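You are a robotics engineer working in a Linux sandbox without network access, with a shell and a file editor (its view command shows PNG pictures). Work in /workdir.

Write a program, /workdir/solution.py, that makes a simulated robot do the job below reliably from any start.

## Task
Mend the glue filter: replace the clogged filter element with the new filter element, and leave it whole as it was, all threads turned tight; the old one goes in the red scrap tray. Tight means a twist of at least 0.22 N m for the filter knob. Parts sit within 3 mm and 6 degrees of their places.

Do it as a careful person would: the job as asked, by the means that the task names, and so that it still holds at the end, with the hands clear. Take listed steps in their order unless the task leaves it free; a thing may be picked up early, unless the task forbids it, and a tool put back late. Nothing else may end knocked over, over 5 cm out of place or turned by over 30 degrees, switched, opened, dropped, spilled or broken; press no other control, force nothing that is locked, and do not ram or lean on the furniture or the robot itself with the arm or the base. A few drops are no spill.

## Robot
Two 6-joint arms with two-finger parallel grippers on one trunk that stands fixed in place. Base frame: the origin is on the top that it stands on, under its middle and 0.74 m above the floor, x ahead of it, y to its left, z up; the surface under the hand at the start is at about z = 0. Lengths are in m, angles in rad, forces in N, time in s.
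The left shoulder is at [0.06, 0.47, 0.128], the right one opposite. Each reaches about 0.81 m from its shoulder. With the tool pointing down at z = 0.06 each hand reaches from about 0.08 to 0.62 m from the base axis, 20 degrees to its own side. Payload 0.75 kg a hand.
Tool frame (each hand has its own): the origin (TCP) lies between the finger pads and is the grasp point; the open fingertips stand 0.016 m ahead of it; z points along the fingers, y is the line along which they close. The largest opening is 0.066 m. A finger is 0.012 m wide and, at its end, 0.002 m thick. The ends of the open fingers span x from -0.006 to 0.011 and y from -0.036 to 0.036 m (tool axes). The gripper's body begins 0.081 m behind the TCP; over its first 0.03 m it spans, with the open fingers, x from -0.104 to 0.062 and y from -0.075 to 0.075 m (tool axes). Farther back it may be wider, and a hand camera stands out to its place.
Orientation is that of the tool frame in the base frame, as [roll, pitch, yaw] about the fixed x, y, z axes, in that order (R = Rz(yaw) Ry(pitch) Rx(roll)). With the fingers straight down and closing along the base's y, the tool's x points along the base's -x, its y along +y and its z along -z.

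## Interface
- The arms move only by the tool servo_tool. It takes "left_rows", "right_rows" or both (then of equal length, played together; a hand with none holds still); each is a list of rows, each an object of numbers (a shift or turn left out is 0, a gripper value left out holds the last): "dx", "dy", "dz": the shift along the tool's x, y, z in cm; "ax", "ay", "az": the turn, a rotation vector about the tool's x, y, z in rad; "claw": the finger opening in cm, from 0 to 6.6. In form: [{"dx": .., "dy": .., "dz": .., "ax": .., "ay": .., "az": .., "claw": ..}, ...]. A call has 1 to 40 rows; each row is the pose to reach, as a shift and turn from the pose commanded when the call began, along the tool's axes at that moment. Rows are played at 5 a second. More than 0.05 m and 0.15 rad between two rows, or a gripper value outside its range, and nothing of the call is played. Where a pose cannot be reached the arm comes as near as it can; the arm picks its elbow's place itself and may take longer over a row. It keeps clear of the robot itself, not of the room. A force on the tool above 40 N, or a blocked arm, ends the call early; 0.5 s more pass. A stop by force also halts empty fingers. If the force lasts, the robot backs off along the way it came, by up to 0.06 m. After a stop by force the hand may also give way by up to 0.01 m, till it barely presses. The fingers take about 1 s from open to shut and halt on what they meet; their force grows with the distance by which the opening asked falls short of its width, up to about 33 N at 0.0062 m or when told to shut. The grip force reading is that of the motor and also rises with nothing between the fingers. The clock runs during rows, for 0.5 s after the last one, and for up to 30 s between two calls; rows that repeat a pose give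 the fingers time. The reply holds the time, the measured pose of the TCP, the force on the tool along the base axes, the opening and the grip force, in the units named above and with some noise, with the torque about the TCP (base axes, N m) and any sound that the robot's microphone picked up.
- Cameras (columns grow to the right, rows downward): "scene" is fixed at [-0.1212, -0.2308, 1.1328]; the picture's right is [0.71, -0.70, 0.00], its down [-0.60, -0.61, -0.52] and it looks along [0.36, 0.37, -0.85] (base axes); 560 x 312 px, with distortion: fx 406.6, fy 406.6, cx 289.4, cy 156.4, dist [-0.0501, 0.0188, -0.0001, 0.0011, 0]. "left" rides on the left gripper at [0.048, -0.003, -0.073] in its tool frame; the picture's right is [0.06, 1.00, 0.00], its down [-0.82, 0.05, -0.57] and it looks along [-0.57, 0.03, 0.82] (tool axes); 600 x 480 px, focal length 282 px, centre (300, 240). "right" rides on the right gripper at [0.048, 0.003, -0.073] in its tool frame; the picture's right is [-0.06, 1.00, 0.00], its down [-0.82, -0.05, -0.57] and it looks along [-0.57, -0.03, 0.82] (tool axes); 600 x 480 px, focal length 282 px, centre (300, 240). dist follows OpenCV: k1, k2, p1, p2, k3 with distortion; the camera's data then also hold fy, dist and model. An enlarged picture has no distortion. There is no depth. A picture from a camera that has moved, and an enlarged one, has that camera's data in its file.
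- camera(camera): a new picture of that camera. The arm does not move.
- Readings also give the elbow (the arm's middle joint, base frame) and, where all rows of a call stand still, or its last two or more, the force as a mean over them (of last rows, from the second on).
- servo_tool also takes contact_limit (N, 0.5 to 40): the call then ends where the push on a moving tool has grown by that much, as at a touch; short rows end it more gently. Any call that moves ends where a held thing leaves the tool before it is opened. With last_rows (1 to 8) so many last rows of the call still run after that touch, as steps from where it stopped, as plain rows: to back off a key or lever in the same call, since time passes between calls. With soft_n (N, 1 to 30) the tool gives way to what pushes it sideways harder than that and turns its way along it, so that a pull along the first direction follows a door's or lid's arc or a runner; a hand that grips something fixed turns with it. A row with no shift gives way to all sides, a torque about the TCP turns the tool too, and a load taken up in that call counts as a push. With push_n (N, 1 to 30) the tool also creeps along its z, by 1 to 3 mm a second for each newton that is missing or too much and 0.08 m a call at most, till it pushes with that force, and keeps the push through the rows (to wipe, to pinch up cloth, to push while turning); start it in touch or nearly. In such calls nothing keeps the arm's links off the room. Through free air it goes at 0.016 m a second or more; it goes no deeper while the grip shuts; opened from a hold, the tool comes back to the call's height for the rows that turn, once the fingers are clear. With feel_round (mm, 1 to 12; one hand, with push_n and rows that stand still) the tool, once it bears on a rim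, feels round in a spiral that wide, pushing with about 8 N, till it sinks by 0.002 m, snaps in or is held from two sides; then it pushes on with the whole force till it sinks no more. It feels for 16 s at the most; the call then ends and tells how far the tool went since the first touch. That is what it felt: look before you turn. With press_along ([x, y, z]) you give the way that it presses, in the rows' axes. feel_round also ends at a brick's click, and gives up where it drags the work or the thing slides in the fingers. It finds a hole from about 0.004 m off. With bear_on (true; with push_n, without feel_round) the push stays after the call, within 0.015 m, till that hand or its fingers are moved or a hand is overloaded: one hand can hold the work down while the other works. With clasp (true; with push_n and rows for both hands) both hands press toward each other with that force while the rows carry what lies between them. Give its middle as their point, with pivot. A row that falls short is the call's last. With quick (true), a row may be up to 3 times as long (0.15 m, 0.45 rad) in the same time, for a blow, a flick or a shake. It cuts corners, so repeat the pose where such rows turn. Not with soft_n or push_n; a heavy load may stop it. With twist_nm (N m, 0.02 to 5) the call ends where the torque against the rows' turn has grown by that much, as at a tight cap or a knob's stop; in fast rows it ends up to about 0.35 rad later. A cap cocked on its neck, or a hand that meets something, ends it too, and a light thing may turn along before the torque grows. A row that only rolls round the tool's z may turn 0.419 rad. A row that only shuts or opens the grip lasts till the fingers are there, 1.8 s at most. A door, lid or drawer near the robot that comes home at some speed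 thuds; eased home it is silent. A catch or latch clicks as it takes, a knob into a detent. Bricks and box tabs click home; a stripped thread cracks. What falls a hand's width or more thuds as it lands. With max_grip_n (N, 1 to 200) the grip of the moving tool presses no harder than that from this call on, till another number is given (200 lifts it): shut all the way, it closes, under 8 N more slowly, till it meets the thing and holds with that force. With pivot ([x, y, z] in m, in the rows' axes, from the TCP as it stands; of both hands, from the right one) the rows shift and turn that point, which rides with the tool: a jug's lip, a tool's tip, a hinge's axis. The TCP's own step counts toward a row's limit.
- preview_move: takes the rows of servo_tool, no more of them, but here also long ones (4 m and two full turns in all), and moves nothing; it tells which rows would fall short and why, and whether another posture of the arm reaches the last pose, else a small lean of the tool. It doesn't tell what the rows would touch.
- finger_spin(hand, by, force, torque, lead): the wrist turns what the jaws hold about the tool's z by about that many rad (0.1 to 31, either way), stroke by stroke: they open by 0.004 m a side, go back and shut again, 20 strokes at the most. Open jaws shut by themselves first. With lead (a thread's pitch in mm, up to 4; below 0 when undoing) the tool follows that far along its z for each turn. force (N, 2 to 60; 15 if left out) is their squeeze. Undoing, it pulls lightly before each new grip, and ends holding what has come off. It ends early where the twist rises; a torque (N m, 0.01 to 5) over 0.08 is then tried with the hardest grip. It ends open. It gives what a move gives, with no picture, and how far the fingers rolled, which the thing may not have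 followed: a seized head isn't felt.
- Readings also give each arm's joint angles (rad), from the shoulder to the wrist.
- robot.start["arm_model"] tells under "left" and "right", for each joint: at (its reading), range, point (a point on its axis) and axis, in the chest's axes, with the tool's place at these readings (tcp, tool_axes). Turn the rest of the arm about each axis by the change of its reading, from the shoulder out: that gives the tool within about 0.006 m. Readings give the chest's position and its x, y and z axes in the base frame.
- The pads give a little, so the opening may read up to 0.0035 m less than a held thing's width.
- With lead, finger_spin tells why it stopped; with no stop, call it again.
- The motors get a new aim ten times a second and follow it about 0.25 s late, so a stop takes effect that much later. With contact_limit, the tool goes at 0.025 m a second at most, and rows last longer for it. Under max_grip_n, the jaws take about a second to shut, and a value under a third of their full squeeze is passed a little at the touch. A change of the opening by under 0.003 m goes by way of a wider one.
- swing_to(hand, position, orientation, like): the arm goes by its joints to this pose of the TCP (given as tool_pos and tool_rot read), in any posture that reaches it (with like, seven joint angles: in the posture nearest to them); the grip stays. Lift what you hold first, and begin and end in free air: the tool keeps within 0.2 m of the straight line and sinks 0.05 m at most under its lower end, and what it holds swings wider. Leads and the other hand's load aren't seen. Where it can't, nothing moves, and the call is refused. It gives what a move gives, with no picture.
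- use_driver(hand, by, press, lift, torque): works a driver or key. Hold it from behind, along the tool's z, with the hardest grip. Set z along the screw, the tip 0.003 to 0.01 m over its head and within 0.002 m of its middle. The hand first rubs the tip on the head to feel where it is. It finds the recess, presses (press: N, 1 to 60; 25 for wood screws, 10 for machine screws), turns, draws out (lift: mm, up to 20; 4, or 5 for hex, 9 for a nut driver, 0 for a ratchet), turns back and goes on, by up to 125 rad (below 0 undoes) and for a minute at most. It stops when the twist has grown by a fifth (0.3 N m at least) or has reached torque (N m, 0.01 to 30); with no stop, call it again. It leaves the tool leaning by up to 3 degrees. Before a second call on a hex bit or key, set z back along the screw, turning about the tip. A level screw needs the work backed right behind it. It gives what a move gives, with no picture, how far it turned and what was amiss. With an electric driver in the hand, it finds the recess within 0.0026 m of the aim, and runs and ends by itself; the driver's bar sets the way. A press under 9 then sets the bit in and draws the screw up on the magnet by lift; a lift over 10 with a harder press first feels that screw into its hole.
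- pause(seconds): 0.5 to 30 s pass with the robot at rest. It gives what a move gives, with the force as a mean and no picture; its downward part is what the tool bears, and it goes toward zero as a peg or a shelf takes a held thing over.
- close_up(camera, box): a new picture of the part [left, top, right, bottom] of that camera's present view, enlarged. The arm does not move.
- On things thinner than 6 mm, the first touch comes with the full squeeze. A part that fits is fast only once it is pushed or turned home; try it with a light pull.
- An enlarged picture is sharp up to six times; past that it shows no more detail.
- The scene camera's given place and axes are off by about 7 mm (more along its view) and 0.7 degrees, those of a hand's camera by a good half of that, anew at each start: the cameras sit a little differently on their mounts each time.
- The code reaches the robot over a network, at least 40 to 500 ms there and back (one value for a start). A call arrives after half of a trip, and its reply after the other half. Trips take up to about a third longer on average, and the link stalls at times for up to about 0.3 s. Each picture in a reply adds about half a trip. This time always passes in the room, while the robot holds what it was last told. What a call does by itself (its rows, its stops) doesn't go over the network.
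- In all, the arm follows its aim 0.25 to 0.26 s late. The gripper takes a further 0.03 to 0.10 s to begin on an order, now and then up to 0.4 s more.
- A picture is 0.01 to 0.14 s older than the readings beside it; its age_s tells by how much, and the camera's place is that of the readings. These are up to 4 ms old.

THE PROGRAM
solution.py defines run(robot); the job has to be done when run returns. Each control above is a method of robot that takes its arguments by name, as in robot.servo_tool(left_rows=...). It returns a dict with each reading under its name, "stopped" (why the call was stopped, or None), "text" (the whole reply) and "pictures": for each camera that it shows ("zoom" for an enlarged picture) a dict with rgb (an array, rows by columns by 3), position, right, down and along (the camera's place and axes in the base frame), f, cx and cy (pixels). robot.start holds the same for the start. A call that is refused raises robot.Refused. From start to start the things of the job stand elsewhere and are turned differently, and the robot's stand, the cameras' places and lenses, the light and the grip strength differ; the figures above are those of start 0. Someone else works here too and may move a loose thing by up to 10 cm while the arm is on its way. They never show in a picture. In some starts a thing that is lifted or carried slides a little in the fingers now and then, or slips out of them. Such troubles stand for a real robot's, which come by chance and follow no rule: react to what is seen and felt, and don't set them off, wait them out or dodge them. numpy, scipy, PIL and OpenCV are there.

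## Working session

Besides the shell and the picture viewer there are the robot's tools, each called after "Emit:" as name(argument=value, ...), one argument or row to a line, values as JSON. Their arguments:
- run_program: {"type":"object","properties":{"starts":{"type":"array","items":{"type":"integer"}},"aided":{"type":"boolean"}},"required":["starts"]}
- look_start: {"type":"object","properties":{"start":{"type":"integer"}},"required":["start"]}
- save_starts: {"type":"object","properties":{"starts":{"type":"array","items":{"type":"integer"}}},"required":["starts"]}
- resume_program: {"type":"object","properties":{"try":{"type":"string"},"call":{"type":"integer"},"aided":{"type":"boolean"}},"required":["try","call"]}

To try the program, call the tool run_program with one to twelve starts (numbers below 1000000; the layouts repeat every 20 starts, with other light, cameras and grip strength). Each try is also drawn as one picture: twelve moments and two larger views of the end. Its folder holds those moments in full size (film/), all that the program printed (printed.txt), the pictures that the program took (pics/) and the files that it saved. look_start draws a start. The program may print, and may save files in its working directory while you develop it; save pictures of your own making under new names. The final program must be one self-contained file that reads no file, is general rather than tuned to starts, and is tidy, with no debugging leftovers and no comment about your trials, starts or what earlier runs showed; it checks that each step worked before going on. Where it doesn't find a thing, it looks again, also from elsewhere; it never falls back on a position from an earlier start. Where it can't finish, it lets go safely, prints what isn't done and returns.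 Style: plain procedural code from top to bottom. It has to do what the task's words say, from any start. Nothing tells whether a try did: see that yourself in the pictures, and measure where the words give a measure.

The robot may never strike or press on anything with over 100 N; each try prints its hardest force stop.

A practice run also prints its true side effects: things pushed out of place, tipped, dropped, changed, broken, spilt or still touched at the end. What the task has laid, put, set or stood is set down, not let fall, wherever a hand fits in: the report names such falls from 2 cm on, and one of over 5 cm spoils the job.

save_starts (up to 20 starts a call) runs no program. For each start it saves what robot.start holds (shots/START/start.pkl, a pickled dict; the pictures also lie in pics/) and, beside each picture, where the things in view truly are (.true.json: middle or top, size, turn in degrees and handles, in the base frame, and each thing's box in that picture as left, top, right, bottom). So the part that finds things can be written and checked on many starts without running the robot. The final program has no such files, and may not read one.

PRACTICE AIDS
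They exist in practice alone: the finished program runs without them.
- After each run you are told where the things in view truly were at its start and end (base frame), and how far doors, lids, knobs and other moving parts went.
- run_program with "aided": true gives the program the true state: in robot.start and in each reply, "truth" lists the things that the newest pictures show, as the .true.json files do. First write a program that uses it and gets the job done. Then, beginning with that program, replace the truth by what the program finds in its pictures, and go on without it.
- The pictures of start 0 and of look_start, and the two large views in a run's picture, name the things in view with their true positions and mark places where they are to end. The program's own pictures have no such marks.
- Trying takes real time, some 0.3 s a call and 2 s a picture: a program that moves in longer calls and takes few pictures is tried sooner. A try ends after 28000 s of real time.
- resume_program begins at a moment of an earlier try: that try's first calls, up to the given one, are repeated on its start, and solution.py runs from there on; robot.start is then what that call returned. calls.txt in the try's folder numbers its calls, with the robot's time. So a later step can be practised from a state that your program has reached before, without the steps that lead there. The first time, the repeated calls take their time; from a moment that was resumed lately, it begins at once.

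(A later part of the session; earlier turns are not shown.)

```bash
cd /workdir && cat src/40_calib.py src/50_find.py
```

```text
# ---------------------------------------------------------------- calibrating an arm on the filter

# Views of the filter: how far the tool stands back from it, how high, how far turned, how far leaning.
CALIBRATION_VIEWS = [(0.14, 0.22, 0.0, 0.0), (0.19, 0.11, 0.35, 0.3), (0.20, 0.12, -0.3, -0.05),
                     (0.07, 0.21, -1.1, 0.0), (0.05, 0.215, 0.0, -0.25), (0.07, 0.21, 1.1, 0.0),
                     (0.01, 0.205, 0.0, 0.0), (0.0, 0.185, 0.0, 0.0)]
WHOLE_FILTER = {"name": "filter", "shape": [(0.012, 0.104, 0.109, None), (0.019, 0.109, 0.131, None),
                                            (0.008, 0.095, 0.104, None), PARTS["housing"]["shape"][0]]}


def finger_marks(opening):
    """Edge marks along the tips and flanks of both fingers, in the tool's axes."""
    near, far = np.array([0.0078, opening / 2 - 0.0001, 0.0158]), np.array([-0.0021, opening / 2 - 0.0001, 0.0158])
    edges = [(far, near - far, [0, -1, 1]), (far, np.array([-0.361, 0.101, -1.0]) * 0.02, [-1, -1, 0]),
             (near + [0, 0.0018, 0], np.array([0.199, 0.441, -1.0]) * 0.012, [1, 0, 1])]
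    marks = np.array([(start + share * run, unit(run), out) for start, run, out in edges
                      for share in np.linspace(0.12, 0.88, 8)])
    return np.concatenate([marks, marks * [1, -1, 1]])


def measure_fingers(arm, view, reach):
    place, axes = place_camera(arm, view)["tool"]
    marks, shift = finger_marks(view["opening"]) @ axes.T, np.zeros(3)
    if reach > 0.002:
        shift = best_shift(view, marks, place, "dark", lattice(0.012, 0.001, axes.T), 0.0008)[1]
    found, pixels, normals = find_edges(view, marks, place + shift, "dark", reach / 2)
    view["marks"] = [("tool", marks[found, 0] @ axes, pixels, normals, 0.0004)]


def screw_marks(arm, view, site, turns):
    """The base plate's screws, each a dark socket in a bright head, tried at these turns of the plate."""
    cell = 0.0004
    grey, points = from_above(view, view["image"].mean(axis=2), site + SCREWS[0, 2] * UP, 0.09, cell)
    light = cv2.GaussianBlur(np.log(grey + 0.1), (0, 0), 1.2)
    head = np.sort([np.roll(light, np.round(shift[:2]).astype(int), (0, 1)) for shift in ring(0.0, 8, 12)], axis=0)[1]
    sockets = np.maximum(head - light, 0.0) * sample(unblocked(view), project(view, points))
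    widened = cv2.dilate(sockets, np.ones((21, 21), np.uint8))
    cells = [np.round((SCREWS @ turn(UP * yaw).T)[:, :2] / cell).astype(int) + len(grey) // 2 for yaw in turns]
    best = int(np.argmax([np.minimum(widened[tuple(spots.T)], 0.5).sum() for spots in cells]))
    screws, pixels = [], []
    for screw, (row, column) in zip(SCREWS, cells[best]):
        if widened[row, column] > 0.25:
            near = sockets[row - 10:row + 11, column - 10:column + 11]
            row, column = np.unravel_index(near.argmax(), near.shape) + np.array([row - 10, column - 10])
            patch = np.s_[row - 6:row + 7, column - 6:column + 7]
            weights = np.maximum(light[patch].min() + 0.5 * near.max() - light[patch], 0.0)[..., None]
            screws.append(screw)
            pixels.append(project(view, np.sum(weights * points[patch], axis=(0, 1)) / weights.sum()))
    normals = np.tile(np.eye(2), (len(screws), 1)) / scale_at(view, site)
    return turns[best], ("plate", np.repeat(screws, 2, axis=0).reshape(-1, 3),
                         np.repeat(pixels, 2, axis=0).reshape(-1, 2), normals, 0.00025)


def measure_filter(arm, view, site, reach):
    place_camera(arm, view)
    foot, shift = site + PARTS["housing"]["seat"] * UP, np.zeros(3)
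    marks = outline(view, WHOLE_FILTER, foot, UP)
    if reach > 0.004:
        shift = best_shift(view, marks, foot, "blue", lattice(0.06, 0.002, np.eye(3)[:2]), 0.003)[1]
    found, pixels, normals = find_edges(view, marks, foot + shift, "blue", reach)
    view["marks"] = [("stack", marks[found, 0] + foot - site, pixels, normals, 0.0016)]
    if reach < 0.004:
        knob = PARTS["knob"]
        marks = circle(KNOB_HOLE, knob["seat"] + height(knob), (-1.0, 0.0))
        found, pixels, normals = find_edges(view, marks, site, "dark", reach)
        view["marks"].append(("stack", marks[found, 0], pixels, normals, 0.0008))
        known = arm["cal"][YAW] != 0.0
        yaw, screws = screw_marks(arm, view, site, [arm["cal"][YAW]] if known else np.arange(0.01, np.pi, 0.02))
        if known or len(screws[1]) >= 4:
            arm["cal"][YAW] = yaw
            view["marks"].append(screws)


def solve_calibration(arm, views, site, reach):
    """Fit the calibration to all marks; gives the share of them that it explains."""
    def misses(cal):
        arm["cal"], every = cal.copy(), [np.r_[cal[:YAW] / CAL_SPREAD[:YAW], (cal[YAW] - yaw) / CAL_SPREAD[YAW]]]
        for view in views:
            frames = {"tool": place_camera(arm, view)["tool"], "stack": (site, np.eye(3)),
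                      "plate": (site, turn(UP * cal[YAW]))}
            for frame, points, pixels, normals, doubt in view["marks"]:
                origin, rot = frames[frame]
                every.append(edge_misses(view, origin + points @ rot.T, pixels, normals, reach) / doubt)
        return np.concatenate(every)

    yaw = arm["cal"][YAW]
    rests = misses(least_squares(misses, arm["cal"], x_scale=CAL_SPREAD, max_nfev=8).x)
    return float(np.mean(np.abs(rests) < 1.0))


def set_up_camera(arm, site):
    """With the arm at rest, note the camera's mount, and take its white from the bare table round the filter."""
    read(arm, arm["robot"].pause(seconds=0.5))
    picture = arm["robot"].camera(camera=arm["side"])["pictures"][arm["side"]]
    note_mount(arm, picture)
    view = hand_view_of(arm, picture)
    pixels = project(view, np.vstack([ring(site, radius, 36) for radius in (0.09, 0.11, 0.13)]))[None]
    colours = sample(view["image"], pixels)[sample(unblocked(view), pixels) > 0.5]
    brighter = colours[colours.sum(axis=1) >= np.median(colours.sum(axis=1))]
    arm["white"] = 1.05 * view["white"] * np.median(brighter, axis=0)
    print("white", view["white"], arm["white"])


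def calibrate(arm, world):
    """Learn where the hand and its camera truly are, from the fingers and from the filter seen from several sides."""
    site, views, arm["cal"] = world["site"], [], np.zeros(len(CAL_SPREAD))
    corners = np.vstack([ring(site, 0.095, 8), ring(site + 0.166 * UP, 0.035, 8)])
    for back, z, swing, lean in CALIBRATION_VIEWS:
        heading = bearing(arm, site) + swing
        place, axes = site - back * level(heading) + z * UP, pointing_down(heading, lean)
        if not reaches(arm, place, axes) or clearance(obstacles(world), hand_points(WIDEST), place, axes) < 0.015:
            continue
        travel(arm, world, place, axes, WIDEST)
        if not views:
            set_up_camera(arm, site)
            place, axes = tool_pose(arm)
            fingers = hand_view(arm, [place + axes @ [0.0, side * 0.05, 0.01] for side in (-1, 1)])
            for reach in (0.004, 0.002):
                measure_fingers(arm, fingers, reach)
                solve_calibration(arm, [fingers], site, reach)
        views.append(hand_view(arm, corners if views else None))
        for reach in (0.006, 0.003, 0.002):
            measure_filter(arm, views[-1], site, reach)
            solve_calibration(arm, [fingers] + views, site, 2 * reach)
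    for reach in (0.002, 0.001):
        measure_fingers(arm, fingers, reach)
        for view in views:
            measure_filter(arm, view, site, reach)
        share = solve_calibration(arm, [fingers] + views, site, reach)
    print(arm["side"], "cal", np.round(arm["cal"] * 1000, 1), share, len(views))
    return share > 0.8 and len(views) >= 4


# ---------------------------------------------------------------- finding things

def close_view(arm, part, foot, axis):
    margins = (radius_of(part) + 0.008) * np.vstack([np.eye(3), -np.eye(3)])
    return hand_view(arm, np.vstack([foot + margins, foot + axis * height(part) + margins]))


def see(arm, part, foot, axis, spread, ways, reach=0.008, view=None):
    """Look closely at a part that should be within reach of this place, along the ways: its foot, its axis,
    and the share of its outline that is borne out."""
    view = view or close_view(arm, part, foot, axis)
    shifts = lattice(reach, 0.001, ways)
    shift = best_shift(view, outline(view, part, foot, axis), foot, colour_of(part), shifts, 0.0015)[1]
    found = fit(view, part, foot + shift, axis, spread)
    note(arm, part, foot, axis, found)
    return found


def see_askew(arm, part):
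    """Look closely at a part that has come to rest anyhow. A flat one has the same outline at two tilts, so
    several are tried."""
    view, middle = close_view(arm, part, part["foot"], part["axis"]), middle_of(part)
    axes = np.vstack([UP, ring(np.cos(0.4) * UP, np.sin(0.4), 6)]) @ tipping(part["axis"]).T
    poses = [see(arm, part, middle - axis * height(part) / 2, axis, (0.005, 0.005, 0.15), np.eye(3)[:2], view=view)
             for axis in (axes if height(part) < 0.03 else axes[:1])]
    return max(poses, key=lambda pose: pose[2] - 0.15 * angle_between(pose[1], part["axis"]))


def take_stock(world, view):
    """Note where a picture shows the loose parts, which may have been moved since they were last seen."""
    parts, found = world["parts"].values(), []
    for part in parts:
        if is_standing(part):
            found += [(score, dict(part, foot=foot * [1, 1, 0])) for score, foot, _ in sightings(view, part)
                      if score > 0.5 and apart(foot, part["foot"]) < 0.15]
    noted = []
    for score, seen in sorted(found, key=lambda sighting: -sighting[0]):
        others = [other for other in parts if other["name"] != seen["name"] and other["state"] not in ("held", "missing")]
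        if seen["name"] not in noted and all(apart(middle_of(seen), middle_of(other)) > 0.02 for other in others):
            print("  stock", seen["name"], round(score, 2), np.round(seen["foot"] * 1000), np.round(1000 * apart(seen["foot"], world["parts"][seen["name"]]["foot"]), 1))
            world["parts"][seen["name"]].update(seen, state="on table")
            noted.append(seen["name"])
    return noted


def stand_over(arm, world, place, short=0.02):
    """Bring a hand to where its camera sees a place on the table from well above and at least so far short of it,
    without straying far ahead of the robot or behind it."""
    heading = bearing(arm, place)
    for back, lean in itertools.product(np.arange(short, 0.5, 0.03), (0.0, 0.3)):
        spot = np.r_[place[:2], LOOKOUT] - (back + LOOKOUT * lean) * level(heading)
        axes = pointing_down(heading, lean)
        if apart(spot, arm["base"]) < 0.2:
            spot = np.r_[arm["base"][:2], LOOKOUT] + 0.2 * level(heading)
        room = clearance(obstacles(world), hand_points(WIDEST), spot, axes)
        if room > 0.03 and abs(spot[0] - arm["base"][0]) < STRIP and reaches(arm, spot, axes):
            make_way(arm, world)
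            travel(arm, world, spot, axes, None if arm["held"] else WIDEST)
            break
    return arm


def nearest_arm(world, place):
    return min(world["arms"], key=lambda arm: apart(arm["base"], place))


def search(world, last):
    """Move the hands over a thing's last place and then all round there, giving each time the arm to look with."""
    rings = [ring(last, radius, count) for radius, count in ((0, 1), (0.12, 6), (0.26, 6), (0.06, 3), (0.36, 8))]
    for place in np.vstack(rings) * [1, 1, 0]:
        yield stand_over(nearest_arm(world, place), world, place)


def note_pose(world, part, foot, axis):
    """Take over a pose that was seen; what is nearly upright, on the table or round the rod, is just that."""
    if axis[2] < 0 and part.get("reversible"):
        foot, axis = foot + height(part) * axis, -axis
    part.update(foot=foot, axis=axis)
    middle = middle_of(part)
    on_rod = apart(middle, world["site"]) < 0.015 and axis[2] > 0.9 and foot[2] > 0.028
    in_tray = apart(middle, world["tray"]) < 0.055 and part["name"] == "old element"
    part["state"] = "on rod" if on_rod else "in tray" if in_tray else "on table"
    if angle_between(axis, UP) < (0.06 if height(part) > 0.03 else 0.2):
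        floor = floor_under(world, middle)
        z = foot[2] if on_rod or foot[2] > floor + 0.005 else floor
        part.update(foot=np.r_[(world["site"] if on_rod else middle)[:2], z], axis=UP)


def is_standing(part):
    return part["state"] == "on table" and part["axis"][2] == 1.0 and part["foot"][2] == 0.0


def is_seated(part):
    return part["state"] == "on rod" and part["foot"][2] < part.get("rest", part["seat"]) + 0.0025


def find_on_rod(arm, world, part):
    """Whether the part is seen upright on the rod, on its seat or above it."""
    site = world["site"]
    corners = np.vstack([ring(site + z * UP, radius_of(part) + 0.006, 8)
                         for z in (part["seat"], max(part["seat"] + height(part), ROD_TOP) + 0.008)])
    reach = (ROD_TOP - part["seat"]) / 2 + 0.002
    foot, axis, share = see(arm, part, site + (ROD_TOP + part["seat"]) / 2 * UP, UP, (0.001, 0.003, 0.02), [UP], reach,
                            hand_view(arm, corners))
    if share > 0.45:
        note_pose(world, part, foot, axis)
    return share > 0.45


def right_way_round(view, part, foot, axis):
    """Housing and knob have much the same outline from both ends, but only one end has a boss."""
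    (radius, low, high, _), body = sorted(part["shape"], key=lambda cylinder: cylinder[0])
    boss, poses = np.vstack([ring(z * UP, 0.8 * radius, 12) for z in np.linspace(low, high, 4)[1:3]]), []
    for foot, axis in ((foot, axis), (foot + (body[1] + body[2]) * axis, -axis)):
        frame = tipping(axis)
        points = boss[~covered(boss, (view["eye"] - foot) @ frame, body, False)]
        pixels = project(view, foot + points @ frame.T)[None]
        poses.append((np.sum(sample(tint(view, part["boss"]), pixels) - 0.5), foot, axis))
    return max(poses, key=lambda pose: pose[0])[1:]


def likelihood(world, part, foot, axis):
    """How likely a part is to rest like this: most of all standing, and not at all in the air or in the place of
    another that looks like it."""
    middle, lowest = foot + axis * height(part) / 2, foot[2] + span_of(part, axis)[0]
    tops = [top for x, y, radius, top in obstacles(world) if apart(middle, (x, y)) < radius + radius_of(part)]
    alike = [other for other in world["parts"].values() if other is not part and other["state"] == "on table" and
             colour_of(other) in (colour_of(part), "dark" * (colour_of(part) == "brown"))]
    if not -0.006 < lowest < max(tops + [0.0]) + 0.012 or any(apart(middle, middle_of(o)) < 0.015 for o in alike):
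        return -1.0
    return (abs(lowest - floor_under(world, middle)) < 0.004) * (0.15 if abs(axis[2]) > 0.998 else 0.08)


def poses_near(arm, world, part, place, hints=()):
    """The poses in which an enlarged picture shows a part near this place, as (share of its whole outline that is
    seen, foot, axis), best first. Those that agree with the hints from another picture count for more."""
    view = hand_view(arm, place + (height(part) + radius_of(part)) * np.vstack([np.eye(3), -np.eye(3)]))
    axes = [UP] + [axis for tilt, count in ((0.2, 6), (0.9, 12), (np.pi / 2, 24), (2.2, 12), (np.pi, 1))
                   for axis in ring(np.cos(tilt) * UP, np.sin(tilt), count)]
    floor, level_spread, free_spread = floor_under(world, place), (0.01, 0.001, 0.005), (0.01, 0.01, 0.15)
    guesses = [(hint, free_spread) for hint in hints[:6]]
    guesses += [(guess, level_spread) for axis in (UP, -UP) for guess in sightings(view, part, floor, [axis])[:2]]
    for z, choice, count in ((0.0, axes, 6), (BLOCK[2], axes, 3), (part["seat"] + 0.015, axes[:7], 3)):
        guesses += [(guess, free_spread) for guess in sightings(view, part, z, choice)[:count]]
    found = [(0.0, 0.0, place, UP)]
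    for (_, foot, axis), spread in guesses:
        foot, axis, _ = fit(view, part, foot, axis, spread, (0.008, 0.004))
        if "boss" in part:
            foot, axis = right_way_round(view, part, foot, axis)
        foot, axis, share = fit(view, part, foot, axis, spread, (0.004, 0.002, 0.001))
        marks = outline(view, part, foot, axis)
        share *= len(marks) / len(outline({"eye": view["eye"]}, part, foot, axis))
        share = min(share, best_shift(view, marks, foot, colour_of(part), np.zeros((1, 3)), 0.003)[0])
        doubt = min([np.linalg.norm(foot - f) / 0.02 + angle_between(axis, a) / 0.3 for _, f, a in hints] + [1.0])
        score = share + likelihood(world, part, foot, axis) + 0.1 * (1.0 - doubt)
        print("    guess", np.round(foot * 1000), np.round(axis, 2), round(share, 2), round(score, 2))
        if score >= share:
            found.append((score, share, foot, axis))
    poses = [pose[1:] for pose in sorted(found, key=lambda pose: -pose[0])]
    note(arm, part, place, UP, poses[0][1:] + poses[0][:1])
    return poses


def places_to_try(view, world, part, last):
    """The nearest patches of a part's colour that are on the table, not beyond its edge."""
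    places = []
    for place in sorted(patches(view, part, height(part) / 2), key=lambda place: apart(place, last)):
        pixels = project(view, ring(place, radius_of(part) + height(part) / 2 + 0.02, 24))[None]
        known = min(apart(place, world["site"]), apart(place, world["tray"])) < 0.1
        if known or sample(tint(view, "table"), pixels).mean() > 0.3:
            places.append(place)
    return places[:4]


def find(world, part):
    """Look for a part in any pose: on the rod if it was near that, and in every patch of its colour. What is seen
    from one place has to be borne out from another, the more so if it is dark like the robot."""
    last, part["state"] = middle_of(part), "missing"
    enough = 0.75 if colour_of(part) == "dark" else 0.45
    if apart(last, world["site"]) < 0.04:
        arm = world["arms"][0]
        make_way(arm, world)
        travel(arm, world, world["site"] + (ROD_TOP + 0.07) * UP, pointing_down(bearing(arm, world["site"])), WIDEST)
        if find_on_rod(arm, world, part):
            return
    for arm in search(world, last):
        looks = [poses_near(arm, world, part, place) for place in places_to_try(hand_view(arm), world, part, last)]
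        for poses in sorted(looks, key=lambda poses: -poses[0][0]):
            share, foot, axis = poses[0]
            place, hints = foot + axis * height(part) / 2, [pose for pose in poses if pose[0] > 0.7 * enough]
            if share > 0.7 * enough:
                aslant = stand_over(nearest_arm(world, place), world, place, 0.06 + height(part))
                share, foot, axis = poses_near(aslant, world, part, place, hints)[0]
            if share > enough and np.linalg.norm(foot + axis * height(part) / 2 - place) < 0.03:
                return note_pose(world, part, foot, axis)
    raise LookupError("the %s is nowhere to be seen" % part["name"])


def find_tray(world):
    """Look for the tray; gives the arm that sees it."""
    for arm in search(world, world["tray"]):
        score, tray = tray_in(hand_view(arm), world["tray"], 0.4)
        print("  find tray", score, tray)
        if score > 0.6:
            world["tray"] = tray
            return arm
    raise LookupError("the tray is nowhere to be seen")


def find_at_start(world, part, z):
    """The foot of a part that rests at height z: from the scene camera, borne out by an enlarged picture,
    or else from the hands."""
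    for wide in (world["scene"], None):
        for _, foot, _ in sightings(wide or scene_view(world), part, z)[:3]:
            closer = sightings(scene_view(world, foot + lattice(0.12, 0.12, np.eye(3))), part, z)
            print("  start", part["name"], np.round(foot, 3), [(round(s, 2), np.round(f, 3)) for s, f, _ in closer[:3]])
            if closer and closer[0][0] > 0.45:
                return closer[0][1]
    for arm in search(world, world["site"]):
        for score, foot, _ in sightings(hand_view(arm), part, z):
            if score > 0.5:
                return foot
    raise LookupError("the %s is nowhere to be seen" % part["name"])


def bare_spots(views, middle):
    """Places round middle that have bare table for some way round them, as (x, y, how far)."""
    cell, bare = 0.004, 0
    for view in views:
        seen, points = from_above(view, tint(view, "table") * unblocked(view), middle * [1, 1, 0], 0.25, cell)
        bare |= cv2.erode(cv2.medianBlur((seen > 0.5).astype(np.uint8), 3), np.ones((5, 5), np.uint8))
    room = cv2.distanceTransform(np.pad(bare, 1), cv2.DIST_L2, 5)[1:-1, 1:-1] * cell
    return np.dstack([points[..., :2], room])[::3, ::3][room[::3, ::3] > 0.035]


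def make_world(robot):
    """All that is known of the room. Till the filter is found, the search starts ahead of the robot."""
    picture, ahead = robot.start["pictures"]["scene"], np.array([0.25, 0.0, 0.0])
    return {"robot": robot, "mishaps": (RuntimeError, ValueError, robot.Refused),
            "scene": view_of(picture, table_colour(picture["rgb"])),
            "arms": [make_arm(robot, side) for side in ("left", "right")],
            "site": ahead.copy(), "yaw": 0.0, "tray": ahead.copy(), "spots": np.zeros((0, 3)),
            "parts": {name: dict(part, name=name, foot=ahead.copy(), axis=UP, state="missing", fell=False,
                                 trying=[], failed=[])
                      for name, part in PARTS.items()}}


def survey(world):
    """Find the filter, the new element and the tray."""
    parts = world["parts"]
    world["site"] = find_at_start(world, WHOLE_FILTER, PARTS["housing"]["seat"]) * [1, 1, 0]
    for name in STACK:
        parts[name].update(foot=world["site"] + PARTS[name]["seat"] * UP, state="on rod")
    parts["new element"].update(foot=find_at_start(world, parts["new element"], 0.0), state="on table")
    score, world["tray"] = tray_in(world["scene"], world["site"], 0.6)
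    print("  start tray", score, world["tray"])
    if score < 0.4:
        find_tray(world)


def get_ready(world):
    """Calibrate both arms, the one nearer to the filter last, and find bare table between each and the filter."""
    world["arms"].sort(key=lambda arm: apart(arm["base"], world["site"]))
    for arm in world["arms"][::-1]:
        make_way(arm, world)
        if not calibrate(arm, world) and not calibrate(arm, world):
            raise RuntimeError("the %s arm could not be calibrated on the filter" % arm["side"])
        shift = arm["cal"][BASE] * [1, 1, 0]
        places = [world["site"], world["tray"], world["spots"], world["scene"]["eye"]]
        for place in places + [part["foot"] for part in world["parts"].values()]:
            place -= shift
        for other in world["arms"]:
            other["cal"][BASE] -= shift * other["cal"].any()
        world["yaw"] = arm["cal"][YAW]
        map_table(arm, world)


def map_table(arm, world):
    way = arm["base"] - world["site"]
    views = [hand_view(stand_over(arm, world, world["site"] + share * way)) for share in (0.25, 0.6)]
    world["spots"] = np.vstack([world["spots"], bare_spots(views, world["site"] + 0.5 * way)])
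    score, tray = tray_in(views[-1], world["tray"], 0.08)
    print("tray", world["tray"], tray, score, len(world["spots"]))
    if score > 0.75:
        world["tray"] = tray
```

```bash
cd /workdir && cat src/60_handle.py
```

```text
# ---------------------------------------------------------------- taking and putting

SWINGS = np.array([0.0, 0.4, -0.4, 0.8, -0.8, 1.2, -1.2, 1.6, -1.6])


def has_fallen(axis):
    return axis[2] < 0.9


def grip_place(part, axes):
    """Where the tool has to be for the fingertips to pinch a part. The knob goes on the wrist's own axis.
    A fallen part goes a little deeper, as far as the table allows."""
    if has_fallen(part["axis"]):
        tips = part["foot"] + part["waist"] * part["axis"] + 0.005 * axes[:, 2]
        return np.r_[tips[:2], max(tips[2], 0.002 + 0.006 * abs(axes[2, 0]))] - axes @ FINGERTIP
    return part["foot"] + part["pinch"] * part["axis"] - axes @ (FINGERTIP * [part["name"] != "knob", 1, 1])


def width_of(part):
    return 2 * radius_of(part) if has_fallen(part["axis"]) else part["width"]


def gape(part):
    return min(width_of(part) + 0.016, WIDEST)


def carrying(arm, spot, heading):
    """The tool pose that puts the held part on this spot, as upright as it can be put."""
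    held = arm["held"]
    swing = np.arctan2(held["axis"][0], -held["axis"][2])
    axes = pointing_down(heading, -swing)
    axes = tipping(axes @ held["axis"]).T @ axes @ turn([0.0, -np.copysign(held["tilt"], swing), 0.0])
    axis = axes @ held["axis"]
    foot = spot - np.r_[axis[:2] * height(held["part"]) / 2, span_of(held["part"], axis)[0]]
    return foot - axes @ held["foot"], axes


def hold_of(part, foot, axis, place, axes):
    """How a part sits in a hand with this pose, and with what tilt it will be put down. The hand can lean only
    so far over the table; a part that would not tip upright from there is laid on its side."""
    held = {"part": part, "foot": axes.T @ (foot - place), "axis": axes.T @ axis}
    safe = 0.7 * np.arctan2(part["shape"][0][0], height(part) / 2)
    for held["tilt"] in np.r_[np.arange(0.0, safe, 0.1), np.arange(np.pi / 2, np.pi, 0.1)]:
        if body_height(hand_points(WIDEST), *carrying({"held": held}, np.zeros(3), 0.0)) > 0.012:
            break
    return held


def looking_past(arm, spot, heading):
    """The tool pose in which the camera looks past the held part at this spot."""
    return carrying(arm, np.r_[spot[:2], CRUISE] + 0.03 * level(heading), heading)


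def is_askew(arm):
    return -arm["held"]["axis"][2] < 0.85


def held_pose(arm):
    place, axes = tool_pose(arm)
    return place + axes @ arm["held"]["foot"], axes @ arm["held"]["axis"]


def note_hold(arm, part, foot, axis):
    arm["held"], part["state"] = hold_of(part, foot, axis, *tool_pose(arm)), "held"


def check_hold(arm, view=None):
    """See how the part sits between the fingers now; if it isn't as it was, try it slid and swung about them."""
    part, (place, axes) = arm["held"]["part"], tool_pose(arm)
    (foot, axis), tips, ways = held_pose(arm), place + axes @ FINGERTIP, axes.T[[0, 2]]
    best = see(arm, part, foot, axis, (0.002, 0.002, 0.05), ways, 0.008, view)
    if best[2] < 0.45:
        view = hand_view(arm)
        poses = [best]
        for swing in (turn(axes[:, 1] * angle) for angle in np.arange(-1.2, 1.3, 0.15)):
            found = see(arm, part, tips + swing @ (foot - tips), swing @ axis, (0.005, 0.005, 0.1), ways, 0.04, view)
            if found[2] > 0.5 and np.linalg.norm(np.cross(tips - found[0], found[1])) < 0.7 * radius_of(part):
                poses.append(found)
        best = max(poses, key=lambda pose: pose[2] - 0.25 * angle_between(pose[1], axis))
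    if best[2] < 0.3:
        raise RuntimeError("the %s is not seen between the fingers" % part["name"])
    note_hold(arm, part, *best[:2])
    tell_hold(arm)


def grips(arm, part):
    """Ways to take a part, as (cost, tool axes). Over a fallen one the hand best leans toward its top."""
    if not has_fallen(part["axis"]):
        heading, frame = bearing(arm, part["foot"]), tipping(part["axis"])
        return [(4 * abs(lean) + 0.3 * abs(swing), frame @ pointing_down(heading + swing, lean))
                for lean in (0.0, 0.15, 0.3, 0.45, 0.6, -0.3, -0.5, -0.68) for swing in SWINGS]
    yaws = np.arange(16) * np.pi / 8 if part["axis"][2] < -0.95 else [np.arctan2(part["axis"][1], part["axis"][0])]
    ways = []
    for yaw, side, lean in itertools.product(yaws, (-1, 1), (-0.8, -0.4, 0.0, 0.3, 0.45, 0.6, 0.7, 0.8, 0.9)):
        axes = pointing_down(yaw + np.pi * (side > 0), side * lean)
        tilt = hold_of(part, part["foot"], part["axis"], grip_place(part, axes), axes)["tilt"]
        ways.append((2 * tilt + 0.3 * abs(lean - 0.7), axes))
    return ways


def way_in(part, axes):
    """The pose from which the open fingers go straight on to their grip, clear of the part and of the rod."""
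    way = UP if has_fallen(part["axis"]) else part["axis"]
    top = max(part["foot"][2] + span_of(part, part["axis"])[1], ROD_TOP * (part["state"] == "on rod"))
    place = grip_place(part, axes)
    return place + way * (top + 0.018 - (place + axes @ FINGERTIP)[2]), axes


def headroom(world, part):
    """How far above its grip the hand has to get: to lift a part off the rod, or to look down on one that stands."""
    if part["state"] == "on rod":
        return over_rod(world, part)[2] - part["foot"][2]
    return max(CRUISE, height(part) + 0.05) - part["pinch"] if is_standing(part) else 0.06


def can_lift(arm, world, part, axes):
    """Whether an arm can grip a part with these tool axes and raise it, without meeting the robot."""
    place = grip_place(part, axes)
    return all(clearance(robot_feet(world), hand_points(gape(part)), stop, axes) > 0.0 and reaches(arm, stop, axes)
               for stop in (place, way_in(part, axes)[0], place + headroom(world, part) * UP))


def can_put(arm, goal):
    """Whether an arm can bring what it holds to the goal, upright."""
    return not is_askew(arm) and reaches(arm, *carrying(arm, goal, bearing(arm, goal)))


def best_grip(world, part, goal):
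    """The cost, the arm and the tool axes of the best way to take a part, if there is one. It thinks less of grips
    that went wrong before, and of those that have to be changed on the way to the goal."""
    stack = ["filter"] + [name for name, other in world["parts"].items() if other["state"] == "on rod"]
    things = obstacles(world, stack if part["state"] == "on rod" else [part["name"]])
    points, choices, best = hand_points(gape(part)), [], (np.inf, None, None)
    for rank, arm in enumerate(world["arms"]):
        for cost, axes in grips(arm, part):
            hand = points, grip_place(part, axes), axes
            room = clearance(things, *hand)
            cost += 0.5 * rank + 30 * overreach(arm, *hand)
            cost += 100 * max(0.02 - room, 0.0) + 400 * max(0.003 - room, 0.0)
            cost += sum(0.5 if np.linalg.norm(axes - other) < 0.3 else 0.1
                        for side, other in part["failed"] if side == arm["side"])
            if room > -0.03 and body_height(*hand) > 0.006:
                choices.append((cost, arm, axes))
    for cost, arm, axes in sorted(choices, key=lambda choice: choice[0]):
        if cost < best[0] and can_lift(arm, world, part, axes):
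            holding = dict(arm, held=hold_of(part, part["foot"], part["axis"], grip_place(part, axes), axes))
            if goal is not None and not has_fallen(part["axis"]) and not can_put(holding, goal):
                cost += 3.0
            if cost < best[0]:
                best = cost, arm, axes
    return best


def make_room(world, part, goal):
    """Put aside any taller part that leaves the hand no room at this one."""
    for other in world["parts"].values():
        if is_standing(other) and height(other) > height(part) and apart(other["foot"], middle_of(part)) < 0.16:
            without = dict(world, parts={name: one for name, one in world["parts"].items() if one is not other})
            if best_grip(without, part, goal)[0] < best_grip(world, part, goal)[0] - 3.0:
                print("Trouble: no room", other["name"], best_grip(without, part, goal)[0], best_grip(world, part, goal)[0])
                persist(world, move_away, other)


def come_over(world, part, goal):
    """Bring a hand high over a standing part, till a picture shows it and its neighbours where they are thought
    to be; gives the arm and the tool axes for the grip."""
    for _ in range(6):
        make_room(world, part, goal)
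        _, arm, axes = best_grip(world, part, goal)
        if arm is None:
            raise RuntimeError("no arm can take the %s where it is" % part["name"])
        make_way(arm, world)
        part["trying"] = [(arm["side"], axes)]
        if not is_standing(part):
            return arm, axes
        travel(arm, world, grip_place(part, axes) + headroom(world, part) * UP, axes, gape(part))
        before = obstacles(world)
        if part["name"] not in take_stock(world, hand_view(arm)):
            find(world, part)
            make_way(arm, world)
        if np.abs(before - obstacles(world)).max() < 0.006:
            return arm, axes
    raise RuntimeError("the %s does not stay where it is" % part["name"])


def hover(world, part, goal):
    """Bring open fingers just above a part and see from there how it lies; gives the arm and the tool axes."""
    for _ in range(4):
        arm, axes = come_over(world, part, goal)
        travel(arm, world, *way_in(part, axes), gape(part))
        if is_seated(part):
            foot, axis, share = see(arm, part, part["foot"], UP, (0.001, 0.001, 0.01), [UP], 0.002)
        elif is_standing(part):
            foot, axis, share = see(arm, part, part["foot"], UP, (0.005, 0.001, 0.01), np.eye(3)[:2])
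        else:
            foot, axis, share = see_askew(arm, part)
        if share < 0.4 or is_standing(part) and foot[2] > 0.005:
            break
        before = part["axis"]
        if not is_seated(part):
            note_pose(world, part, foot, axis)
        if angle_between(before, part["axis"]) < 0.15:
            return arm, axes
    raise RuntimeError("the %s is not where it was" % part["name"])


def reach_for(world, part, goal=None):
    """Bring open fingers round a part, going by what the hand's camera sees of it."""
    arm, axes = hover(world, part, goal)
    settle(arm, *way_in(part, axes), 0.002, 0.004)
    place = grip_place(part, axes)
    tell_miss(arm, "hover", place, axes)
    if not lower(arm, place + 0.0005 * UP, axes, 0.007):
        raise RuntimeError("the fingers met something on the way down to the %s" % part["name"])
    tell_miss(arm, "down", place, axes)
    settle(arm, place, axes, 0.0015, 0.0015, 4)
    tell_miss(arm, "settled", place, axes)
    return arm


def grip(arm, part):
    """Shut the fingers, which brings the part to the middle between them."""
    jaws(arm, 0.0, part["squeeze"])
    tell(arm, "grip")
    if not has_hold(arm, part):
        raise RuntimeError("the fingers did not close on the %s" % part["name"])
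    place, axes = tool_pose(arm)
    note_hold(arm, part, part["foot"] + axes[:, 1] * (axes[:, 1] @ (place - grip_place(part, axes))), part["axis"])
    part["trying"] = []


def lift(arm, z):
    """Raise the held part straight up till its foot is at z."""
    part, place = arm["held"]["part"], tool_pose(arm)[0]
    if not move(arm, place + (z - held_pose(arm)[0][2]) * UP, step=0.008, free=False):
        raise RuntimeError("the %s did not come up with the fingers" % part["name"])
    tell(arm, "lifted")


def take(world, part, goal=None):
    """Pick a part up, unless it is held already; gives the arm that holds it."""
    for arm in world["arms"]:
        if arm["held"] is not None:
            if arm["held"]["part"] is part:
                return arm
            put_aside(arm, world)
    arm = reach_for(world, part, goal)
    on_rod, askew = part["state"] == "on rod", part["axis"][2] < 1.0
    grip(arm, part)
    check_hold(arm)
    z, across = held_pose(arm)[0][2], tool_pose(arm)[1][:, 1]
    if on_rod and askew:
        move(arm, *carrying(arm, world["site"] + (z + 0.004) * UP, np.arctan2(-across[0], across[1])), 0.002, free=False)
    lift(arm, over_rod(world, part)[2] if on_rod else z + (0.06 if askew else 0.015))
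    return arm


def let_go(arm, state):
    """Open the fingers and draw them back off the part."""
    part, (place, axes) = arm["held"]["part"], tool_pose(arm)
    opening = gape(part)
    part.update(zip(("foot", "axis"), held_pose(arm)), state=state, fell=False)
    arm["held"] = None
    jaws(arm, opening)
    top = max(part["foot"][2] + span_of(part, part["axis"])[1], ROD_TOP * (state == "on rod")) + 0.018
    move(arm, place + (top - (place + axes @ FINGERTIP)[2]) * UP, step=0.01)


def can_take_again(arm, world, spot, heading):
    """Whether the held part, put on this spot, can be taken from there with ease."""
    held, (place, axes) = arm["held"], carrying(arm, spot, heading)
    foot, axis = (spot, UP) if held["tilt"] < 1.0 else (place + axes @ held["foot"], axes @ held["axis"])
    there = dict(held["part"], foot=foot, axis=axis, state="on table", failed=[])
    return best_grip(world, there, over_rod(world, there))[0] < 3.0


def spot_cost(arm, world, spot, bare):
    """How little a spot suits the held part. Low parts go close together between the arm and the filter;
    a tall one, which would be in the hand's way, goes apart from them."""
    part, things = arm["held"]["part"], obstacles(world)
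    gap = np.min(np.linalg.norm(things[:, :2] - spot[:2], axis=1) - things[:, 2]) - radius_of(part)
    if gap < 0.015 or apart(spot, arm["base"]) > 0.48:
        return np.inf
    home = world["site"] + 0.18 * unit((arm["base"] - world["site"]) * [1, 1, 0])
    crowding = max(height(part) + 0.04 - apart(spot, middle_of(other)) if other["state"] == "on table" else 0.0
                   for other in world["parts"].values())
    crowding += max(0.22 - apart(spot, arm["base"]), 0.0)
    return (abs(apart(spot, home) - (0.15 if height(part) > 0.08 else 0.0)) + 3 * crowding -
            min(bare, 0.04 + radius_of(part)) - 3 * min(gap, 0.025))


def free_spot(arm, world):
    """A place on the bare table for the held part, and the heading with which the hand has room there."""
    things, points, choices = obstacles(world), hand_points(gape(arm["held"]["part"])), []
    swings, strip = (np.arange(-2.8, 2.9, 0.4), 0.6 * STRIP) if is_askew(arm) else (SWINGS, STRIP)
    for spot, bare in zip(world["spots"] * [1, 1, 0], world["spots"][:, 2]):
        cost = spot_cost(arm, world, spot, bare)
        if cost == np.inf or pole_gap(points, spot + CRUISE * UP, pointing_down(bearing(arm, spot))) < 0.015:
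            continue
        for swing in swings:
            heading = bearing(arm, spot) + swing
            hand = points, *carrying(arm, spot, heading)
            room, strain = clearance(things, *hand), 0.02 * abs(swing) + 2 * overreach(arm, *hand, strip)
            if min(room, pole_gap(points, *looking_past(arm, spot, heading))) > 0.01 and overreach(arm, *hand) < 0.02:
                choices.append((cost + strain - 3 * min(room, 0.018), spot, heading))
    reachable = []
    for _, spot, heading in sorted(choices, key=lambda choice: choice[0]):
        poses = carrying(arm, spot, heading), looking_past(arm, spot, heading)
        if len(reachable) < 30 and all(reaches(arm, *pose) for pose in poses):
            if can_take_again(arm, world, spot, heading):
                return spot, heading
            reachable.append((spot, heading))
    if not reachable:
        raise RuntimeError("there is no free place for the %s" % arm["held"]["part"]["name"])
    return reachable[0]


def is_bare(arm, view, spot):
    """Whether all that can be seen of the table round this spot, past the held part, is bare."""
    part, (foot, axis) = arm["held"]["part"], held_pose(arm)
    shifts = lattice(0.05, 0.002, np.eye(3)[:2])
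    points = spot + shifts[np.linalg.norm(shifts, axis=1) < radius_of(part) + 0.018]
    hull, frame = (radius_of(part) + 0.003, -0.003, height(part) + 0.003, None), tipping(axis)
    pixels = project(view, points[~covered((points - foot) @ frame, (view["eye"] - foot) @ frame, hull, False)])[None]
    print("  bare", pixels.shape[1], len(points), np.sum(sample(tint(view, "table"), pixels, 1.0) < 0.3))
    return np.sum(sample(tint(view, "table"), pixels, 1.0) < 0.3) < 20


def look_down(arm, world, spot, heading):
    """Carry the held part over a spot and take a picture."""
    travel(arm, world, *looking_past(arm, spot, heading))
    view = hand_view(arm)
    check_hold(arm, view)
    take_stock(world, view)
    return view


def bring_down(arm, spot, heading):
    """Lower the held part on to a spot; it gets there early if it has slid in the fingers."""
    if not lower(arm, *carrying(arm, spot, heading), 0.005):
        check_hold(arm)
        if tool_pose(arm)[0][2] > carrying(arm, spot, heading)[0][2] + 0.005:
            raise RuntimeError("something is under the %s" % arm["held"]["part"]["name"])
    tell_miss(arm, "brought down", *carrying(arm, spot, heading))


def set_down(arm, world, spot, heading, state):
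    """Put the held part on a spot, let it go, and see how it has come to rest."""
    part, upright = arm["held"]["part"], arm["held"]["tilt"] < 1.0
    travel(arm, world, *carrying(arm, spot + 0.02 * UP, heading))
    bring_down(arm, spot - 0.0005 * UP, heading)
    let_go(arm, state)
    foot, _, share = see(arm, part, np.r_[middle_of(part)[:2], spot[2]], UP, (0.005, 0.001, 0.01), np.eye(3)[:2])
    if upright and share > 0.4 and foot[2] < spot[2] + 0.005:
        part.update(foot=np.r_[foot[:2], spot[2]], axis=UP)
    else:
        rise_clear(arm, world)
        find(world, part)


def put_aside(arm, world):
    """Put the held part on a spot that is seen to be free. No spot is tried twice."""
    part = arm["held"]["part"]
    for _ in range(5):
        spot, heading = free_spot(arm, world)
        world["spots"] = world["spots"][np.linalg.norm(world["spots"][:, :2] - spot[:2], axis=1) > 0.015]
        view = look_down(arm, world, spot, heading)
        room = clearance(obstacles(world), hand_points(gape(part), arm["held"]), *carrying(arm, spot, heading))
        if room > 0.008 and is_bare(arm, view, spot):
            return set_down(arm, world, spot, heading, "on table")
    raise RuntimeError("no place is free for the %s" % part["name"])


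def put_in_tray(arm, world):
    for _ in range(4):
        heading = bearing(arm, world["tray"])
        score, tray = tray_in(look_down(arm, world, world["tray"], heading), world["tray"], 0.1)
        print("  tray", score, tray, world["tray"])
        if score < 0.6:
            find_tray(world)
            make_way(arm, world)
            continue
        moved, world["tray"] = apart(tray, world["tray"]), tray
        if moved < 0.03:
            return set_down(arm, world, tray, heading, "in tray")
    raise RuntimeError("the tray does not stay where it is")


def put_on_rod(arm, world):
    """Lower the held part over the rod to its seat, easing it through each narrow place."""
    part, site = arm["held"]["part"], world["site"]
    heading = bearing(arm, site)
    travel(arm, world, *carrying(arm, over_rod(world, part), heading))
    check_hold(arm)
    move(arm, *carrying(arm, site + (ROD_TOP + 0.012) * UP, heading), 0.007)
    check_hold(arm)
    for gate in part["gates"]:
        for offset in [np.zeros(3)] + [0.0015 * level(heading + k * np.pi / 2) for k in (0, 2, 1, 3)]:
            foot, axis = held_pose(arm)
            if angle_between(axis, UP) > 0.2 or apart(foot, site) > 0.012 or not can_put(arm, site + gate * UP):
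                raise RuntimeError("the %s has shifted in the fingers" % part["name"])
            before = carrying(arm, site + offset + (gate + 0.004) * UP, heading)
            move(arm, *before, 0.007, free=gate == ROD_TOP)
            tell_miss(arm, "before", *before)
            settle(arm, *before, 0.0005, 0.0015, 5)
            tell_miss(arm, "settled", *before)
            through = carrying(arm, site + offset + (gate - 0.004) * UP, heading)
            move(arm, *through, 0.002, free=False)
            tell_miss(arm, "through", *through)
            check_hold(arm)
            if held_pose(arm)[0][2] < gate - 0.002:
                break
        else:
            raise RuntimeError("the %s does not go over the rod" % part["name"])
    bring_down(arm, site + part.get("rest", part["seat"]) * UP, heading)
    let_go(arm, "on rod")
    if not find_on_rod(arm, world, part) or not is_seated(part):
        raise RuntimeError("the %s is not on its seat" % part["name"])
```

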